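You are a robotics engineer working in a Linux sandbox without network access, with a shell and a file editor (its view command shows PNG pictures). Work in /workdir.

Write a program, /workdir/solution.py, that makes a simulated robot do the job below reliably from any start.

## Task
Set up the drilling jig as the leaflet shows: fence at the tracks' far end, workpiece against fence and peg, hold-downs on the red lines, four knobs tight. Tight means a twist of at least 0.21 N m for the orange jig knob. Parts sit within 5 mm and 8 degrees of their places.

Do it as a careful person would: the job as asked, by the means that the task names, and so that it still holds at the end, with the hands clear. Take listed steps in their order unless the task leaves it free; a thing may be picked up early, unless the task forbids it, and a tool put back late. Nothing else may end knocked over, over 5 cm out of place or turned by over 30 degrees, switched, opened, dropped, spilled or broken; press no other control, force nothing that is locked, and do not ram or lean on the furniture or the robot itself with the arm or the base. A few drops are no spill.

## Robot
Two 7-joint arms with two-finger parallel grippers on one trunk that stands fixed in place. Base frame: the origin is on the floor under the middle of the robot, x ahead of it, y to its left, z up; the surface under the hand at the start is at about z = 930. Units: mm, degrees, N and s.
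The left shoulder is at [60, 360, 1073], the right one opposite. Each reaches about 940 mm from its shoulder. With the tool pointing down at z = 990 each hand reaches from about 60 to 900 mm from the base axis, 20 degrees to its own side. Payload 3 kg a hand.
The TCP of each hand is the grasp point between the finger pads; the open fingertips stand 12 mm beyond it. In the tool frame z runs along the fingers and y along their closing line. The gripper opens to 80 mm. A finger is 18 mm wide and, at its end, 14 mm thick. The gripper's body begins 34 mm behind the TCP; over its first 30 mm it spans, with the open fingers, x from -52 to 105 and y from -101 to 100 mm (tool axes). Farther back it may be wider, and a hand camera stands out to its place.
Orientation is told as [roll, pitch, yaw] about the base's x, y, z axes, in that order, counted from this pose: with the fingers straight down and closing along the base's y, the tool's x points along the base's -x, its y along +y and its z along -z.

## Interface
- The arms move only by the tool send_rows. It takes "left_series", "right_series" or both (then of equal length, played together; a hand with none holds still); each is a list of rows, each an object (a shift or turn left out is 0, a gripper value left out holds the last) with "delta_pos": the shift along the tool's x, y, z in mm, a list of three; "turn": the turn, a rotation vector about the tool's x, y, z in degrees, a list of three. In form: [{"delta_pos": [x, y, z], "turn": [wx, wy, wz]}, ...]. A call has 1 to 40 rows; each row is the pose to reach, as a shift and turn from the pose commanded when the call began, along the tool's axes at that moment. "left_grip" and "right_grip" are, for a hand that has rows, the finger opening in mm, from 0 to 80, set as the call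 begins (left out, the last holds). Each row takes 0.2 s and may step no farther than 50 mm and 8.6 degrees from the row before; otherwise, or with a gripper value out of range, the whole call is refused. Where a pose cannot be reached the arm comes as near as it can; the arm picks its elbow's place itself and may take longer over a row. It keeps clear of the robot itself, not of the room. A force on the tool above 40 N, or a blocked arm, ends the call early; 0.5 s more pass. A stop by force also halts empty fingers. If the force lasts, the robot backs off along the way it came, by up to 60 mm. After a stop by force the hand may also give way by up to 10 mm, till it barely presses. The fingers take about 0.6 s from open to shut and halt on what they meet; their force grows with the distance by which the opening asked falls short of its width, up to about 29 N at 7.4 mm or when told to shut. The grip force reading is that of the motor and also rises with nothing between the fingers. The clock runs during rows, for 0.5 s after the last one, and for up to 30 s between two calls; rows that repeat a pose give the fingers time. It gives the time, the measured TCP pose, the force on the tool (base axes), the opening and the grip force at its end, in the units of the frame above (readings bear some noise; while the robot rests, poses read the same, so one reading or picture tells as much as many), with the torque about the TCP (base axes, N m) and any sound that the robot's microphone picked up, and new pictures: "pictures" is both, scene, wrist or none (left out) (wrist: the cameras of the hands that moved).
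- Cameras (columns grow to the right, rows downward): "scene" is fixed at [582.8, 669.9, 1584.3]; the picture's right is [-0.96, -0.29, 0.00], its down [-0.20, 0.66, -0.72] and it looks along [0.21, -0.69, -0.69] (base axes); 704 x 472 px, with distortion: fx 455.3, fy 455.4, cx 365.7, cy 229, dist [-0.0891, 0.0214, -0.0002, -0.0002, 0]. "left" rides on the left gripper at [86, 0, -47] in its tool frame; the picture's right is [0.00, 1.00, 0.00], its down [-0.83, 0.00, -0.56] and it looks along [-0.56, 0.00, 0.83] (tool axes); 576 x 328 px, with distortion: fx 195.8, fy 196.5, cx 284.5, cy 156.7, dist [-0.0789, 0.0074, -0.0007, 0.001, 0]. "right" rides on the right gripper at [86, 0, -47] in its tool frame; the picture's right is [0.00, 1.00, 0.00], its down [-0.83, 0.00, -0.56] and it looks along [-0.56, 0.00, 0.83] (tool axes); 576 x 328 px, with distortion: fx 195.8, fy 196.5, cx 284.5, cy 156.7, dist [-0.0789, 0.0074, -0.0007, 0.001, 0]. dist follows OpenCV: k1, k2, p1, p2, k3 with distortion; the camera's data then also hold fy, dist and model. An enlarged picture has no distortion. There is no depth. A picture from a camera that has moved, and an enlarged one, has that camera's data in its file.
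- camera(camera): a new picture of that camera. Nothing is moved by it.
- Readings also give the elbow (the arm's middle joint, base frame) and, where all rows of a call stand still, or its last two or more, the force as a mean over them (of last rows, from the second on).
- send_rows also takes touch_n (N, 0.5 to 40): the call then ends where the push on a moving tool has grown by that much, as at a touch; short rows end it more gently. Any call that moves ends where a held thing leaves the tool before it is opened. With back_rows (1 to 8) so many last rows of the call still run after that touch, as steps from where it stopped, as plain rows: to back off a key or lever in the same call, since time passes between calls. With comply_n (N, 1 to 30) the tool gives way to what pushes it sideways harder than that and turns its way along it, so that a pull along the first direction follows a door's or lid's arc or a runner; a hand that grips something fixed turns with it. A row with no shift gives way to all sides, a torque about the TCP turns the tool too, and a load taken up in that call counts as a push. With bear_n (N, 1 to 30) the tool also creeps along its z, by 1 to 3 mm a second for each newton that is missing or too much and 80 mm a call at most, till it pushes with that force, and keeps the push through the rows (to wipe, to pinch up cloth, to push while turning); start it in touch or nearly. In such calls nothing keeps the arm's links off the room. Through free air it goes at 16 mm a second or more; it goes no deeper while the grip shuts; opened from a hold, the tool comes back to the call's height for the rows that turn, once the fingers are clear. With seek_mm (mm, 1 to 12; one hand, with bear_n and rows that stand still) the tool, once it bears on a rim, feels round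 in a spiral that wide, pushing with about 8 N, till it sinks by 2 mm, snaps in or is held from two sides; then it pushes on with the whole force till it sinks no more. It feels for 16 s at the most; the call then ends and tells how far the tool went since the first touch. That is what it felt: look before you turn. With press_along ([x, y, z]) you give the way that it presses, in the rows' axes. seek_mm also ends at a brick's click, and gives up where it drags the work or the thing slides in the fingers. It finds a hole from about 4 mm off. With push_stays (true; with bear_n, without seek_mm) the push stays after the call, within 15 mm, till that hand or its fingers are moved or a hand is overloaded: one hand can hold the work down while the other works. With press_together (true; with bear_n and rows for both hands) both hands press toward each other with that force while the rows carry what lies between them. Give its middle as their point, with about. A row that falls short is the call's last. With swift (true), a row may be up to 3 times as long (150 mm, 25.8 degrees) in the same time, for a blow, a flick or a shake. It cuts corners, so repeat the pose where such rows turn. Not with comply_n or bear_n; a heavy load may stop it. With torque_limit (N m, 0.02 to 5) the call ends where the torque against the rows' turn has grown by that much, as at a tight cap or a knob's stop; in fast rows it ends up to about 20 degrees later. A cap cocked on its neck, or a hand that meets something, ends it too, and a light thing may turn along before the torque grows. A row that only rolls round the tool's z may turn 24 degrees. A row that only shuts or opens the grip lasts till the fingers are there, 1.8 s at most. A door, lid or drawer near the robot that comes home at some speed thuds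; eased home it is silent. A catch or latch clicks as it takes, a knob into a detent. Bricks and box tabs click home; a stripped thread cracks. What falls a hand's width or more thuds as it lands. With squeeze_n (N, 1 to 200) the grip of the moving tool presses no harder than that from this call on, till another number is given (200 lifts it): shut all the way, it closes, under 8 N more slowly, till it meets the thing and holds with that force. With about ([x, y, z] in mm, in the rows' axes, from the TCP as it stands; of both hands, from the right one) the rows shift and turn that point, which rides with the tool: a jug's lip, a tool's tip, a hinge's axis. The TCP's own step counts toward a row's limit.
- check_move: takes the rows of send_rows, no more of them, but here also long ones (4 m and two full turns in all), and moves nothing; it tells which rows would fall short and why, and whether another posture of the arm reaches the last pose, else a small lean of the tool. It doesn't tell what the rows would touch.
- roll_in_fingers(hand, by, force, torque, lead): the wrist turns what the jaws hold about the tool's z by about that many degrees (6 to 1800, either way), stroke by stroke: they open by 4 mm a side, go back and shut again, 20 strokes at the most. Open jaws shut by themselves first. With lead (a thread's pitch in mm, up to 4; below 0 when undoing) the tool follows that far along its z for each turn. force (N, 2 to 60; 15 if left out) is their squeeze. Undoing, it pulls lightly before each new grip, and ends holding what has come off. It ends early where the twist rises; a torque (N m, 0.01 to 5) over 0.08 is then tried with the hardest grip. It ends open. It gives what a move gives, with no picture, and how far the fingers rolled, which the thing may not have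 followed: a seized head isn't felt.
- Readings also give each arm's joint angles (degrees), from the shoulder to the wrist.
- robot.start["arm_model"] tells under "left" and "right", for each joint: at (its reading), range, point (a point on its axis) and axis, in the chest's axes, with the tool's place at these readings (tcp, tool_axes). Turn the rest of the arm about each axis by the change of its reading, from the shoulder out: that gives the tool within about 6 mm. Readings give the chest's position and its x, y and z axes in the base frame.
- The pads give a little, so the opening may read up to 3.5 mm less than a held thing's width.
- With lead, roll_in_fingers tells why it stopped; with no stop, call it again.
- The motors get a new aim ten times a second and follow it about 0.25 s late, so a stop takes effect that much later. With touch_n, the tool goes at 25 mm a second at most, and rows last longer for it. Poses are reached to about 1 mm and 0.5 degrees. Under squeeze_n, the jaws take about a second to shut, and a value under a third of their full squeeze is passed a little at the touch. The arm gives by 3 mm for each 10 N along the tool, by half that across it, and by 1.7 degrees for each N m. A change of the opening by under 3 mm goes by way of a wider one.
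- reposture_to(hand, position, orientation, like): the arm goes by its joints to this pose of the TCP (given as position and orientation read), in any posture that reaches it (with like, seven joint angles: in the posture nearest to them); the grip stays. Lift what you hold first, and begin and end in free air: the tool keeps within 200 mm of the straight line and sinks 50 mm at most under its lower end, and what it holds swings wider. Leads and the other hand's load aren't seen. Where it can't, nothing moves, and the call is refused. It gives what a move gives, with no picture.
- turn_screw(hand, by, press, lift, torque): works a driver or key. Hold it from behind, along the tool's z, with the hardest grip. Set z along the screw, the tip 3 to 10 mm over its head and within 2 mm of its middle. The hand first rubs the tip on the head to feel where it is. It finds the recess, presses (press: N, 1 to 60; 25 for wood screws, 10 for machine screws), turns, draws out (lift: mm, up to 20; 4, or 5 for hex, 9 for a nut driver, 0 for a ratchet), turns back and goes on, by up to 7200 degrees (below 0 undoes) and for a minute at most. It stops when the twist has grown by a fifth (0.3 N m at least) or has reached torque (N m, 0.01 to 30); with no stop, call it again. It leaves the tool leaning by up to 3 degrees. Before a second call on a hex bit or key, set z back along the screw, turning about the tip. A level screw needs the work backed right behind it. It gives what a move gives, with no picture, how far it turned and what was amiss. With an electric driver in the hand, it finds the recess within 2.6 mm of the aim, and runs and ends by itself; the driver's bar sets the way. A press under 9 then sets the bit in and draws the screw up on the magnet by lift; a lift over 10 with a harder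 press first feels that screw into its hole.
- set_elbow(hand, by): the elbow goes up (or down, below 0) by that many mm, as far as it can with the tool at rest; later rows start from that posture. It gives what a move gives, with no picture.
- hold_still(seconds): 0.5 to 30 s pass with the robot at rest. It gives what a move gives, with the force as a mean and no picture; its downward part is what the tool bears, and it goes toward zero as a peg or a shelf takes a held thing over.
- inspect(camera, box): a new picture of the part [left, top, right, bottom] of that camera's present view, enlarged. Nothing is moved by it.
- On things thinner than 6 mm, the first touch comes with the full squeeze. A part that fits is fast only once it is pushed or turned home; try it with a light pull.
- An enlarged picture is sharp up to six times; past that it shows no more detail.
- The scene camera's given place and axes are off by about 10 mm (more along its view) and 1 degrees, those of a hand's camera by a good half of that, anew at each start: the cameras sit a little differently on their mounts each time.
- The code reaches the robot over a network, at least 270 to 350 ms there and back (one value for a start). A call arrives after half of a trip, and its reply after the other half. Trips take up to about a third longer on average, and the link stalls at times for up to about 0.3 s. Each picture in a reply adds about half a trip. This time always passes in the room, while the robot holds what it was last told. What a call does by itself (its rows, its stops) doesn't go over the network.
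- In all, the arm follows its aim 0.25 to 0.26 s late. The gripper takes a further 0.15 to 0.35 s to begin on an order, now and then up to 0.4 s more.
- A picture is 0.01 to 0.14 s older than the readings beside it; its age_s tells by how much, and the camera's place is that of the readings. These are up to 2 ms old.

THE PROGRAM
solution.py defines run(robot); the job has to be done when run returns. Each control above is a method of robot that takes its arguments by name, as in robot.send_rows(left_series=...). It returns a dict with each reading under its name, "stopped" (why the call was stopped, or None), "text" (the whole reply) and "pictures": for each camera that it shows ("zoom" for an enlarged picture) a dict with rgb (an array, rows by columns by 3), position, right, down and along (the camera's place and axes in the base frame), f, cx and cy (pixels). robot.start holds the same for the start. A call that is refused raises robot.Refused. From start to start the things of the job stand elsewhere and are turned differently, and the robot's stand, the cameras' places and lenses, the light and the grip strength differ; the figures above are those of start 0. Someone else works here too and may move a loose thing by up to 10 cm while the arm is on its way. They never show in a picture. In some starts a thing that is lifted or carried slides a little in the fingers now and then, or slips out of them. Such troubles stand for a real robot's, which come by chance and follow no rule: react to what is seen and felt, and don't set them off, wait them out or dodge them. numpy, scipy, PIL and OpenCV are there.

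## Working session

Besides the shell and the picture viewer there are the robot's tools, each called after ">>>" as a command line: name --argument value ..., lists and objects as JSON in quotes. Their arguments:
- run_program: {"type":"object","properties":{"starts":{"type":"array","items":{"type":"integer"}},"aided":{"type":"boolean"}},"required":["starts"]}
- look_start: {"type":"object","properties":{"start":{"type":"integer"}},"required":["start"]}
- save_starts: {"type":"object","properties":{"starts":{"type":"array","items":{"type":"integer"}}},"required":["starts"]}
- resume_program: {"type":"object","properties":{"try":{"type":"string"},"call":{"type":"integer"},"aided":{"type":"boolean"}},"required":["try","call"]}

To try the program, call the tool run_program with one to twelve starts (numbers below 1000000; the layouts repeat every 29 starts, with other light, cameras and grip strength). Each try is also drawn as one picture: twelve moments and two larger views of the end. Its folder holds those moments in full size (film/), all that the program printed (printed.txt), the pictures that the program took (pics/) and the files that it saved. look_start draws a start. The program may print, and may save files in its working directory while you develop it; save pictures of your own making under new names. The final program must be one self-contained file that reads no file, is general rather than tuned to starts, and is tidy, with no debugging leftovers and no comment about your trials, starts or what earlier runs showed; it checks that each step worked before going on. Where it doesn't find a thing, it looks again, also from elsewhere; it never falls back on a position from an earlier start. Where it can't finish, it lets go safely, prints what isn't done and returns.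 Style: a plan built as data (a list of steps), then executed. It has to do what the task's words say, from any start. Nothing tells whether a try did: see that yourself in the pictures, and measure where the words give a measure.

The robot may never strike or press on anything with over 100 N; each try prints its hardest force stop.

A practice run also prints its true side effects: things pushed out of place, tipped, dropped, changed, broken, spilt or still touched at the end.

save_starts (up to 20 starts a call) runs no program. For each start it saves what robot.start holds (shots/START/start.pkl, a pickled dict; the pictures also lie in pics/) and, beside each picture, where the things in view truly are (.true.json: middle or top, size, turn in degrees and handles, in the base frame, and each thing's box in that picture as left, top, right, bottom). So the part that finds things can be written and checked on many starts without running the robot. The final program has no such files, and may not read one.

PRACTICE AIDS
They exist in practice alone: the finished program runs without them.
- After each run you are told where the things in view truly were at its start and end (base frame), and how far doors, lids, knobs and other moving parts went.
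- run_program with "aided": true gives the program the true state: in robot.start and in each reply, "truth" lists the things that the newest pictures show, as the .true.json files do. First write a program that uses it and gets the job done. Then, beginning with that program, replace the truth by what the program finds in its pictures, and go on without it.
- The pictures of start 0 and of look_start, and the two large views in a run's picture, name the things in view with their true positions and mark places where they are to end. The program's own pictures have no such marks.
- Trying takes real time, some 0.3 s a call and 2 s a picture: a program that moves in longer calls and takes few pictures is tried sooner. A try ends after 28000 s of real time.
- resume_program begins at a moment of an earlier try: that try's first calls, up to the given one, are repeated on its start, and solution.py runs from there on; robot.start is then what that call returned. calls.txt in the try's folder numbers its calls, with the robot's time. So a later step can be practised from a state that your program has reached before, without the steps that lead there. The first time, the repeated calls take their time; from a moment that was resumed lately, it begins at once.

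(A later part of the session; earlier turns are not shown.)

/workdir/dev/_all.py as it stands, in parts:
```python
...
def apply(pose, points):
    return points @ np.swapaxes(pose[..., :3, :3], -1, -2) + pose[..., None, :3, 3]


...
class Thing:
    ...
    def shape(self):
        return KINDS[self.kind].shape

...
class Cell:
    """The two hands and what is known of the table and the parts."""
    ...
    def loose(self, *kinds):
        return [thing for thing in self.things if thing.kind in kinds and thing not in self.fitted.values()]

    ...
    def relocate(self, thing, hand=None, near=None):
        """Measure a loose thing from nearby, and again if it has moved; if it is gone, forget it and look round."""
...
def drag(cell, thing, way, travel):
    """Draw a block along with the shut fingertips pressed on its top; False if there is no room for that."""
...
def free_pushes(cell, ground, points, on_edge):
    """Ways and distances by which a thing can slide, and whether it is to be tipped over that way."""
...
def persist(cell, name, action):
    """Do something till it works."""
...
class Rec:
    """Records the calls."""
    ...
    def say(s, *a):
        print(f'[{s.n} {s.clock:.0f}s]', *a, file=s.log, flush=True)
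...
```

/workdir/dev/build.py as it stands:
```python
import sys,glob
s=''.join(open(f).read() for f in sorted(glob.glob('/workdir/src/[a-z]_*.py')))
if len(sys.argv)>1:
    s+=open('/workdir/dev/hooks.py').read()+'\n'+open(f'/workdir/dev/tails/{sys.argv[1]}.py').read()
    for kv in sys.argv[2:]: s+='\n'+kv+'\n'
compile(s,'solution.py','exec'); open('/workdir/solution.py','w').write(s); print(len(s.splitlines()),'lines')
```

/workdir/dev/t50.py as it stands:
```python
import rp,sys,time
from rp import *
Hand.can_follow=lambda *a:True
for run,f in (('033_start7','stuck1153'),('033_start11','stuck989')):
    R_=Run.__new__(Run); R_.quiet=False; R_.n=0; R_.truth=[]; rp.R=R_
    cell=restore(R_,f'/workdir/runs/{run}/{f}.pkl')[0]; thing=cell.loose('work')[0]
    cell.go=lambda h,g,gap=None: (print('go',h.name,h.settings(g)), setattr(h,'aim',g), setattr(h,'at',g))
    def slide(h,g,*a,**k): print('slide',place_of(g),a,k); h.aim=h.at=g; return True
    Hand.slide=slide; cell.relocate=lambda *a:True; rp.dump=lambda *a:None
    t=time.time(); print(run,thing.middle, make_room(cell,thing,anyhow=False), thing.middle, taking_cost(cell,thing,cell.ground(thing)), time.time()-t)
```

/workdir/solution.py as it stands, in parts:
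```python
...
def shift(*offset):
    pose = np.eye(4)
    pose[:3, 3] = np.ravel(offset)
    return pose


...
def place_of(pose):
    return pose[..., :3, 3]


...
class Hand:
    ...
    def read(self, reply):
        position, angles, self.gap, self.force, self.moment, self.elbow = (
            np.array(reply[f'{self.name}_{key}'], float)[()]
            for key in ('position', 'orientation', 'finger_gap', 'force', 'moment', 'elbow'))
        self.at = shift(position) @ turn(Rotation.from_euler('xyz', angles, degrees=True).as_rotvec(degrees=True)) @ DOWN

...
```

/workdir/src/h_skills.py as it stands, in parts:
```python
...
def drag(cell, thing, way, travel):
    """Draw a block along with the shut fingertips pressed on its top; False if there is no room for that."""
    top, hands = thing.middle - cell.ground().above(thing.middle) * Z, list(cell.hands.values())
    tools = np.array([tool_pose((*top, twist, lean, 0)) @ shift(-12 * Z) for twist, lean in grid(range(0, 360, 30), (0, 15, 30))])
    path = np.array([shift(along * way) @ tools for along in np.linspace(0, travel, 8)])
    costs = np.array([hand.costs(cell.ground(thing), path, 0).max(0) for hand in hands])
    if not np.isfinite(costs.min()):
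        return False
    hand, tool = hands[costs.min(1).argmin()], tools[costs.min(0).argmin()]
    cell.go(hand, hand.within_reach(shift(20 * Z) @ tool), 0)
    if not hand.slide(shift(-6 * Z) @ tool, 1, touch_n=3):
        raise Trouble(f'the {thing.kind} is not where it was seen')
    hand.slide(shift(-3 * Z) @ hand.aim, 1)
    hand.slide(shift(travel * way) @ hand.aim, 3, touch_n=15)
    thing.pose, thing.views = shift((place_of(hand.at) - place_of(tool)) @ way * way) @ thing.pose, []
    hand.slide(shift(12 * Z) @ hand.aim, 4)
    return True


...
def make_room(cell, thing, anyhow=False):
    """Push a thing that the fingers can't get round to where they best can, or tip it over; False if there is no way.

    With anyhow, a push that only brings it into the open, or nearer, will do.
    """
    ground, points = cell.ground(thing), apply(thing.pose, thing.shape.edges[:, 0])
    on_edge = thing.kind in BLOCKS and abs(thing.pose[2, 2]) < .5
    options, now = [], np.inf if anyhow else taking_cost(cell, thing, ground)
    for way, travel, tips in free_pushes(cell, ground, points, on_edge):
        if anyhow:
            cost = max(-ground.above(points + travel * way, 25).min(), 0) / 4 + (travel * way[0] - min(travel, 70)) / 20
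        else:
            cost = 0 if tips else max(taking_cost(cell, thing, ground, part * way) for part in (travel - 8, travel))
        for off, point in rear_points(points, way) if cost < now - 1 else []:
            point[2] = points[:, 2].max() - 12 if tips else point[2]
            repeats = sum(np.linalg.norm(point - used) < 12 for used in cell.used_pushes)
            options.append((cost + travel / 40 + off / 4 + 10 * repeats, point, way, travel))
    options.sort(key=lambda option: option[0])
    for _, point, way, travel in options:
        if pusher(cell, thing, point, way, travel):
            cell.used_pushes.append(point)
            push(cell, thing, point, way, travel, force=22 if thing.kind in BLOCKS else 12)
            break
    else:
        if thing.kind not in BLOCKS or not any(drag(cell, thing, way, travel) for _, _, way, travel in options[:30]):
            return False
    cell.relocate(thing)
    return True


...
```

```bash
cd /workdir && cat > dev/tails/dragtest.py <<'E'
def run(robot):
    global R
    R = Rec(robot); done = []
    try:
        cell = Cell(R); persist(cell, 'calibration', cell.calibrate_cameras); persist(cell, 'survey', cell.survey)
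        for kind in ('work', 'work', 'fence'):
            thing = cell.loose(kind)[0]; cell.relocate(thing)
            ground, points = cell.ground(thing), apply(thing.pose, thing.shape.edges[:, 0])
            opts = [o for o in free_pushes(cell, ground, points, False) if o[1] <= 45]
            opts.sort(key=lambda o: (-o[1], -abs(o[0][1]) if not done else o[0][0]))
            for way, travel, _ in opts:
                before = thing.middle
                if drag(cell, thing, way, travel):
                    cell.relocate(thing); R.say('DRAGGED', kind, way * travel, thing.middle - before); done.append(kind); break
    except Exception:
        R.say(traceback.format_exc())
    raise SystemError(f'test build {done}')
E
python3 dev/build.py dragtest
```

```text
2343 lines
```

>>> run_program --starts '[7,16]' --aided true

```text
start 7: the program crashed; ended at 330 s after 203 calls; force stops 0; side effects: none; picture: runs/034_start7/film.png
truly, at the start (base frame, mm): stop peg middle [889.0, 362.0, 964.0], turned 39.0 degrees; walnut jig fence middle [715.0, 247.0, 958.0], turned 0.0 degrees; cherry workpiece middle [655.0, -169.0, 952.0], turned 0.0 degrees; hold-down arm middle [810.0, -186.0, 958.0], turned -128.0 degrees; hold-down arm middle [785.0, -380.0, 937.0], turned 153.0 degrees; track bolt middle [523.0, 345.0, 955.0], turned -115.0 degrees; track bolt middle [843.0, 377.0, 967.0], turned 135.0 degrees; track bolt middle [544.0, 107.0, 955.0], turned 106.0 degrees; track bolt middle [589.0, 322.0, 967.0], turned -34.0 degrees; orange jig knob middle [535.0, -207.0, 941.0], turned 103.0 degrees; orange jig knob middle [589.0, -274.0, 953.0], turned 150.0 degrees; orange jig knob middle [712.0, -258.0, 953.0], turned 73.0 degrees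; orange jig knob middle [648.0, -368.0, 941.0], turned -87.0 degrees; drill table middle [710.0, 40.0, 960.0], turned -90.0 degrees; jig parts board middle [740.0, 40.0, 946.0], turned -90.0 degrees
truly, at the end (base frame, mm): stop peg middle [889.0, 362.0, 964.0], turned 39.0 degrees; walnut jig fence middle [693.0, 247.0, 958.0], turned 0.0 degrees; cherry workpiece middle [638.0, -180.0, 952.0], turned -6.0 degrees; hold-down arm middle [810.0, -186.0, 958.0], turned -128.0 degrees; hold-down arm middle [785.0, -380.0, 937.0], turned 153.0 degrees; track bolt middle [523.0, 345.0, 955.0], turned -115.0 degrees; track bolt middle [843.0, 377.0, 967.0], turned 135.0 degrees; track bolt middle [544.0, 107.0, 955.0], turned 106.0 degrees; track bolt middle [589.0, 322.0, 967.0], turned -34.0 degrees; orange jig knob middle [535.0, -207.0, 941.0], turned 103.0 degrees; orange jig knob middle [589.0, -274.0, 953.0], turned 150.0 degrees; orange jig knob middle [712.0, -258.0, 953.0], turned 73.0 degrees; orange jig knob middle [648.0, -368.0, 941.0], turned -87.0 degrees; drill table middle [710.0, 40.0, 960.0], turned -90.0 degrees; jig parts board middle [740.0, 40.0, 946.0], turned -90.0 degrees; leaflet middle [1048.0, 110.0, 1063.0], turned -90.0 degrees
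Traceback (most recent call last):
  File "solution.py", line 2343, in run
    raise SystemError(f'test build {done}')
SystemError: test build ['work', 'work', 'fence']

start 16: the program crashed; ended at 332 s after 196 calls; force stops 0; side effects: none; picture: runs/034_start16/film.png
truly, at the start (base frame, mm): stop peg middle [866.0, 428.0, 964.0], turned -23.0 degrees; walnut jig fence middle [765.0, 297.0, 958.0], turned 0.0 degrees; cherry workpiece middle [705.0, -119.0, 952.0], turned 0.0 degrees; hold-down arm middle [727.0, -335.0, 937.0], turned 150.0 degrees; hold-down arm middle [843.0, -160.0, 949.0], turned 0.0 degrees; track bolt middle [666.0, 511.0, 938.0], turned 3.0 degrees; track bolt middle [613.0, 101.0, 967.0], turned 44.0 degrees; track bolt middle [937.0, 358.0, 967.0], turned 145.0 degrees; track bolt middle [576.0, 429.0, 955.0], turned 57.0 degrees; orange jig knob middle [613.0, -233.0, 953.0], turned 109.0 degrees; orange jig knob middle [665.0, -260.0, 953.0], turned -180.0 degrees; orange jig knob middle [803.0, -237.0, 953.0], turned 125.0 degrees; orange jig knob middle [740.0, -260.0, 953.0], turned -180.0 degrees; drill table middle [760.0, 90.0, 960.0], turned -90.0 degrees; jig parts board middle [790.0, 90.0, 946.0], turned -90.0 degrees
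truly, at the end (base frame, mm): stop peg middle [866.0, 428.0, 964.0], turned -23.0 degrees; walnut jig fence middle [744.0, 297.0, 958.0], turned 0.0 degrees; cherry workpiece middle [680.0, -146.0, 952.0], turned 7.0 degrees; hold-down arm middle [727.0, -335.0, 937.0], turned 150.0 degrees; hold-down arm middle [843.0, -160.0, 949.0], turned 0.0 degrees; track bolt middle [666.0, 511.0, 938.0], turned 3.0 degrees; track bolt middle [613.0, 101.0, 967.0], turned 44.0 degrees; track bolt middle [937.0, 358.0, 967.0], turned 145.0 degrees; track bolt middle [576.0, 429.0, 955.0], turned 57.0 degrees; orange jig knob middle [613.0, -233.0, 953.0], turned 109.0 degrees; orange jig knob middle [665.0, -260.0, 953.0], turned -180.0 degrees; orange jig knob middle [803.0, -237.0, 953.0], turned 125.0 degrees; orange jig knob middle [740.0, -260.0, 953.0], turned -180.0 degrees; drill table middle [760.0, 90.0, 960.0], turned -90.0 degrees; jig parts board middle [790.0, 90.0, 946.0], turned -90.0 degrees; end chest top drawer middle [564.0, -530.0, 785.0], slid to 0.0 (shut 0.0, open 420.0)
truly, parts that move: end chest top drawer slides from 0 (shut) to 420 (open) mm: 0 at the start, 0 to 0 on the way, 0 at the end
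Traceback (most recent call last):
  File "solution.py", line 2343, in run
    raise SystemError(f'test build {done}')
SystemError: test build ['work', 'fence']
```

```bash
cd /workdir; cp dev/final_029.py solution.py; for s in 7 16; do grep -E -B12 "DRAGGED|Error" runs/034_start$s/log.txt | grep -E "DRAGGED|touch_n|Error|  [lr] [0-9] " | cut -c1-200; done
```

```text
[152 240s]   r 27 {'touch_n': 3} [655.7, -168.6, 974.1] [-0.1, 0.0, 59.8] F [0.1, -0.6, -0.8] M [-0.01, 0.02, -0.01] g 0.0 q [-4, 20, 24, 108, -10, 54, -35] stopped in row 24 (right hand): TOUCH 
[153 242s]   r 4  [655.7, -168.6, 974.1] [-0.2, -0.1, 59.8] F [1.6, 0.5, 3.9] M [0.03, 0.01, -0.03] g 0.0 q [-4, 20, 24, 108, -10, 54, -35]  
[154 246s]   r 16 {'touch_n': 15} [655.7, -211.4, 974.0] [-0.1, -0.2, 59.9] F [1.2, 4.4, 6.5] M [0.03, 0.07, -0.03] g 0.0 q [-7, 18, 23, 111, -9, 52, -40]  
[155 248s]   r 3  [655.8, -214.0, 983.5] [-0.1, -0.1, 59.9] F [0.2, 0.0, -0.2] M [0.0, -0.01, 0.01] g 0.0 q [-8, 18, 23, 110, -8, 54, -40]  
[157 250s]   r 1  [655.9, -213.9, 988.6] [-0.1, -0.1, 59.9] F [0.2, 1.2, -0.5] M [0.0, -0.01, 0.0] g 0.0 q [-8, 17, 23, 110, -8, 54, -41]  
[158 252s]   r 5 {'right_grip': 80.0} [668.4, -193.6, 1024.4] [-0.1, 14.6, 59.9] F [0.1, -0.2, 0.0] M [-0.01, 0.01, -0.02] g 79.8 q [0, 24, 21, 92, -18, 77, -33]  
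[161 256s]   r 4 {'right_grip': 80.0} [670.2, -184.8, 1024.6] [-0.1, 14.6, 59.9] F [0.3, 0.3, -0.2] M [0.01, 0.04, -0.02] g 79.8 q [1, 25, 21, 90, -18, 78, -32]  
[162 256s] DRAGGED work [  0.13 -45.     0.  ] [  1.93 -33.4    0.  ]
[167 266s]   r 6 {'right_grip': 0.0} [657.3, -204.3, 994.6] [0.1, -0.2, 60.1] F [-0.3, 1.3, 0.5] M [-0.02, 0.01, 0.0] g 0.1 q [-7, 17, 23, 109, -8, 55, -40]  
[168 271s]   r 27 {'touch_n': 3} [656.9, -204.0, 974.1] [0.1, -0.2, 60.1] F [-0.2, 0.5, 0.3] M [-0.02, 0.01, 0.01] g 0.1 q [-7, 19, 23, 110, -9, 53, -40] stopped in row 23 (right hand): TOUCH 
[169 273s]   r 3  [657.4, -203.7, 974.1] [0.0, -0.1, 60.0] F [-3.9, -2.7, 6.2] M [-0.11, 0.1, 0.04] g 0.1 q [-6, 19, 23, 110, -9, 53, -39]  
[170 276s]   r 15 {'touch_n': 15} [626.6, -172.3, 974.2] [0.0, -0.2, 60.1] F [2.1, -1.7, 4.4] M [-0.1, -0.01, -0.02] g 0.1 q [-5, 16, 24, 115, -8, 51, -36]  
[171 278s]   r 3  [625.5, -171.2, 983.3] [0.1, -0.2, 60.1] F [0.4, -1.0, 0.8] M [-0.02, -0.01, 0.01] g 0.1 q [-5, 15, 24, 114, -7, 52, -37]  
[173 280s]   r 1  [625.8, -172.1, 987.4] [0.1, -0.2, 60.1] F [-0.4, -0.2, -1.0] M [0.03, -0.02, -0.01] g 0.1 q [-5, 14, 24, 114, -7, 53, -37]  
[174 282s]   r 5 {'right_grip': 80.0} [640.1, -152.5, 1024.9] [-0.1, 14.9, 59.9] F [-0.6, -1.2, -0.1] M [0.0, 0.01, -0.01] g 80.3 q [3, 23, 23, 95, -18, 77, -29]  
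[177 286s]   r 4 {'right_grip': 80.0} [652.5, -161.0, 1024.2] [-0.1, 14.9, 59.8] F [0.9, 0.6, -1.1] M [0.01, 0.0, 0.02] g 80.3 q [3, 24, 22, 92, -18, 78, -30]  
[178 286s] DRAGGED work [-31.91  31.73   0.  ] [-18.97  22.6   -0.  ]
[189 311s]   l 26 {'touch_n': 3} [714.2, 245.8, 986.1] [-0.1, -0.1, -59.9] F [0.2, -0.3, 0.8] M [-0.03, 0.02, -0.01] g 0.0 q [-14, 27, 28, 97, -14, 59, -41] stopped in row 22 (left hand): TOUCH 
[190 312s]   l 4  [714.2, 245.8, 986.1] [0.0, -0.1, -59.8] F [-1.8, -0.1, 6.1] M [0.05, 0.05, 0.0] g 0.0 q [-14, 27, 28, 97, -14, 59, -41]  
[191 316s]   l 15 {'touch_n': 15} [670.8, 246.5, 986.0] [0.1, -0.2, -59.8] F [4.6, -1.5, 4.7] M [0.03, -0.03, -0.03] g 0.0 q [-16, 20, 29, 108, -11, 55, -42]  
[192 318s]   l 3  [669.0, 246.8, 994.5] [-0.1, -0.1, -59.9] F [-0.6, -0.4, -0.9] M [-0.01, 0.0, -0.01] g 0.0 q [-17, 19, 30, 108, -11, 56, -42]  
[194 320s]   l 1  [669.0, 247.0, 999.3] [-0.1, -0.1, -59.8] F [0.1, -0.3, 0.2] M [-0.03, 0.0, 0.04] g 0.0 q [-17, 18, 30, 108, -11, 57, -42]  
[195 322s]   l 5 {'left_grip': 80.0} [681.0, 234.2, 1051.4] [0.1, 15.2, -59.8] F [0.4, -0.4, 1.0] M [0.04, -0.02, 0.04] g 80.2 q [-8, 25, 27, 89, -21, 82, -36]  
[200 327s]   l 4 {'left_grip': 80.0} [702.4, 233.8, 1051.3] [0.0, 15.3, -59.8] F [-0.4, 0.0, -0.2] M [0.0, -0.01, -0.01] g 80.2 q [-6, 29, 26, 82, -23, 84, -36]  
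[203 327s] DRAGGED fence [-45.    -0.03   0.  ] [-22.62  -0.04  -0.  ]
[161 270s]   r 27 {'touch_n': 3} [675.4, -177.8, 974.3] [-0.2, 0.2, 60.3] F [0.4, -0.9, 0.0] M [-0.01, -0.02, 0.01] g 0.0 q [-2, 23, 20, 104, -10, 55, -38] stopped in row 23 (right hand): TOUCH 
[162 271s]   r 3  [675.4, -177.8, 974.2] [-0.2, 0.1, 60.3] F [-2.3, -1.1, 6.1] M [0.07, 0.1, 0.01] g 0.0 q [-2, 23, 20, 104, -10, 55, -38]  
[163 275s]   r 16 {'touch_n': 15} [675.2, -136.0, 974.1] [-0.2, 0.1, 60.4] F [2.7, 0.8, 3.2] M [0.03, 0.0, 0.0] g 0.0 q [2, 25, 21, 100, -11, 56, -34] stopped in row 16 (right hand): TOUCH 
[164 277s]   r 3  [675.3, -137.8, 984.0] [-0.2, 0.2, 60.3] F [0.7, -0.3, -0.2] M [-0.01, 0.04, -0.01] g 0.0 q [2, 24, 21, 100, -10, 58, -34]  
[166 279s]   r 1  [675.8, -138.3, 987.0] [-0.2, 0.2, 60.3] F [-0.1, -0.6, 0.2] M [0.0, -0.02, -0.03] g 0.0 q [2, 24, 21, 100, -10, 58, -34]  
[167 281s]   r 4 {'right_grip': 80.0} [684.2, -116.0, 1027.1] [0.3, 15.0, 60.3] F [-0.5, -0.3, 0.2] M [-0.04, -0.01, 0.0] g 79.7 q [10, 33, 19, 77, -18, 84, -29]  
[170 285s]   r 4 {'right_grip': 80.0} [687.1, -125.2, 1027.5] [0.3, 15.1, 60.2] F [0.5, -0.1, -0.5] M [0.01, 0.04, 0.0] g 79.7 q [10, 33, 18, 77, -18, 84, -30]  
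[171 285s] DRAGGED work [ 0.17 45.    0.  ] [ 3.16 31.23 -1.02]
[182 312s]   l 25 {'touch_n': 3} [764.3, 297.1, 986.2] [-0.1, 0.2, -60.2] F [-0.7, 0.8, -0.1] M [-0.04, -0.01, 0.0] g 0.0 q [-12, 35, 22, 84, -14, 64, -48] stopped in row 21 (left hand): TOUCH 
[183 313s]   l 3  [764.4, 297.0, 986.2] [0.0, 0.1, -60.2] F [-2.0, 0.5, 6.2] M [-0.02, -0.02, 0.01] g 0.0 q [-12, 35, 22, 84, -14, 64, -48]  
[184 317s]   l 16 {'touch_n': 15} [720.3, 297.4, 986.2] [0.0, 0.0, -60.1] F [2.6, -0.4, 4.2] M [-0.04, -0.03, -0.01] g 0.0 q [-15, 26, 23, 97, -12, 59, -48]  
[185 319s]   l 3  [719.1, 297.7, 995.4] [-0.1, 0.2, -60.2] F [0.1, 0.3, -0.1] M [-0.03, -0.01, 0.01] g 0.0 q [-15, 26, 23, 97, -12, 60, -48]  
[187 321s]   l 1  [720.1, 296.9, 998.9] [-0.1, 0.2, -60.2] F [0.4, -0.9, -0.2] M [0.0, 0.0, 0.0] g 0.0 q [-15, 26, 23, 96, -11, 61, -48]  
[188 323s]   l 5 {'left_grip': 80.0} [720.9, 290.7, 1066.6] [-0.2, 14.7, -59.8] F [0.0, 0.5, -0.5] M [0.03, -0.02, 0.0] g 80.3 q [-6, 29, 20, 79, -20, 85, -43]  
[193 328s]   l 4 {'left_grip': 80.0} [743.9, 290.5, 1066.6] [-0.3, 14.8, -59.9] F [0.3, 0.4, -1.2] M [0.01, -0.03, 0.0] g 80.3 q [-4, 34, 20, 70, -22, 88, -44]  
[196 328s] DRAGGED fence [-45.    -0.02   0.  ] [-21.7   0.    0. ]
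```

```bash
cd /workdir && python3 - <<'E'
p='src/h_skills.py'; s=open(p).read()
a='''    hand.slide(shift(-3 * Z) @ hand.aim, 1)
    hand.slide(shift(travel * way) @ hand.aim, 3, touch_n=15)
    thing.pose, thing.views = shift((place_of(hand.at) - place_of(tool)) @ way * way) @ thing.pose, []
'''
b='''    hand.slide(shift(-4 * Z) @ hand.aim, 1)
    hand.slide(shift(travel * way) @ hand.aim, 3, touch_n=16)
    followed = .7 * (place_of(hand.at) - place_of(tool)) @ way      # the fingertips slip over it as they go
    thing.pose, thing.views = shift(followed * way) @ thing.pose, []
'''
assert a in s; s=s.replace(a,b)
a='''    """Push a thing that the fingers can't get round to where they best can, or tip it over; False if there is no way.
'''
b='''    """Push or drag a thing that the fingers can't get round to where they best can, or tip it over; False if there is no way.
'''
assert a in s; s=s.replace(a,b)
open(p,'w').write(s)
E
cd dev && python3 t50.py | grep 033_; cd ..; rm -rf src_033; cp -r src src_035; python3 dev/build.py; cp solution.py dev/final_035.py; python3 -m pyflakes solution.py 2>&1 | head; awk 'length>132' solution.py | wc -l; grep -nE "open\(|pickle|truth|TODO|debug" solution.py; sed -n '/^def drag/,/^# ------.*turning/p' solution.py
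```

```text
033_start7 [ 663.6  -143.27  951.9 ] True [ 664.08 -174.76  951.9 ] 1.7512368550033788 27.06812047958374
033_start11 [ 688.98 -110.77  964.84] True [ 590.98 -110.68  964.84] 10.469141926612888 8.449660301208496
2228 lines
python3.13: No module named pyflakes
0
def drag(cell, thing, way, travel):
    """Draw a block along with the shut fingertips pressed on its top; False if there is no room for that."""
    top, hands = thing.middle - cell.ground().above(thing.middle) * Z, list(cell.hands.values())
    tools = np.array([tool_pose((*top, twist, lean, 0)) @ shift(-12 * Z) for twist, lean in grid(range(0, 360, 30), (0, 15, 30))])
    path = np.array([shift(along * way) @ tools for along in np.linspace(0, travel, 8)])
    costs = np.array([hand.costs(cell.ground(thing), path, 0).max(0) for hand in hands])
    if not np.isfinite(costs.min()):
        return False
    hand, tool = hands[costs.min(1).argmin()], tools[costs.min(0).argmin()]
    cell.go(hand, hand.within_reach(shift(20 * Z) @ tool), 0)
    if not hand.slide(shift(-6 * Z) @ tool, 1, touch_n=3):
        raise Trouble(f'the {thing.kind} is not where it was seen')
    hand.slide(shift(-4 * Z) @ hand.aim, 1)
    hand.slide(shift(travel * way) @ hand.aim, 3, touch_n=16)
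    followed = .7 * (place_of(hand.at) - place_of(tool)) @ way      # the fingertips slip over it as they go
    thing.pose, thing.views = shift(followed * way) @ thing.pose, []
    hand.slide(shift(12 * Z) @ hand.aim, 4)
    return True


def rear_points(points, way):
    """Places at the rear of a thing's points from which to push it that way, each with its distance from the middle."""
    middle, aside = points.mean(0), np.cross(Z, way)
    across = (points - middle) @ aside
    for off in np.r_[0, np.outer((.5, 1), (across.min(), across.max())).ravel()]:
        strip = points[abs(across - off) < 10]
        if len(strip):
            point = middle + off * aside + ((strip - middle) @ way).min() * way
            yield abs(off), np.r_[point[:2], strip[:, 2].min()]


def free_pushes(cell, ground, points, on_edge):
    """Ways and distances by which a thing can slide, and whether it is to be tipped over that way."""
    along = heading(np.linalg.svd((points - points.mean(0))[:, :2], full_matrices=False)[2][0])
    angles = np.r_[along + np.arange(0, 360, 90), heading(cell.table[:, 0]) + np.arange(0, 360, 45)]
    pushes = [(along + side, 35, True) for side in (90, -90) if on_edge]
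    sunk = min(ground.above(points, -1).min(), 0)
    for angle, travel, tips in pushes + list(itertools.product(angles, (30, 45, 70, 100, 140, 180), [False])):
        way = turn(angle * Z)[:3, 0]
        heights = ground.above(points + np.linspace(4, travel, 24)[:, None, None] * way, -1).min(1)
        if heights.min() > sunk - 2 and heights[-1] > -2 and on_bench(apply(inverse(cell.table), points + travel * way).mean(0)):
            yield way, travel, tips


def make_room(cell, thing, anyhow=False):
    """Push or drag a thing that the fingers can't get round to where they best can, or tip it over; False if there is no way.

    With anyhow, a push that only brings it into the open, or nearer, will do.
    """
    ground, points = cell.ground(thing), apply(thing.pose, thing.shape.edges[:, 0])
    on_edge = thing.kind in BLOCKS and abs(thing.pose[2, 2]) < .5
    options, now = [], np.inf if anyhow else taking_cost(cell, thing, ground)
    for way, travel, tips in free_pushes(cell, ground, points, on_edge):
        if anyhow:
            cost = max(-ground.above(points + travel * way, 25).min(), 0) / 4 + (travel * way[0] - min(travel, 70)) / 20
        else:
            cost = 0 if tips else max(taking_cost(cell, thing, ground, part * way) for part in (travel - 8, travel))
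        for off, point in rear_points(points, way) if cost < now - 1 else []:
            point[2] = points[:, 2].max() - 12 if tips else point[2]
            repeats = sum(np.linalg.norm(point - used) < 12 for used in cell.used_pushes)
            options.append((cost + travel / 40 + off / 4 + 10 * repeats, point, way, travel))
    options.sort(key=lambda option: option[0])
    for _, point, way, travel in options:
        if pusher(cell, thing, point, way, travel):
            cell.used_pushes.append(point)
            push(cell, thing, point, way, travel, force=22 if thing.kind in BLOCKS else 12)
            break
    else:
        if thing.kind not in BLOCKS or not any(drag(cell, thing, way, travel) for _, _, way, travel in options[:30]):
            return False
    cell.relocate(thing)
    return True


# ---------------------------------------------------------------- turning
```

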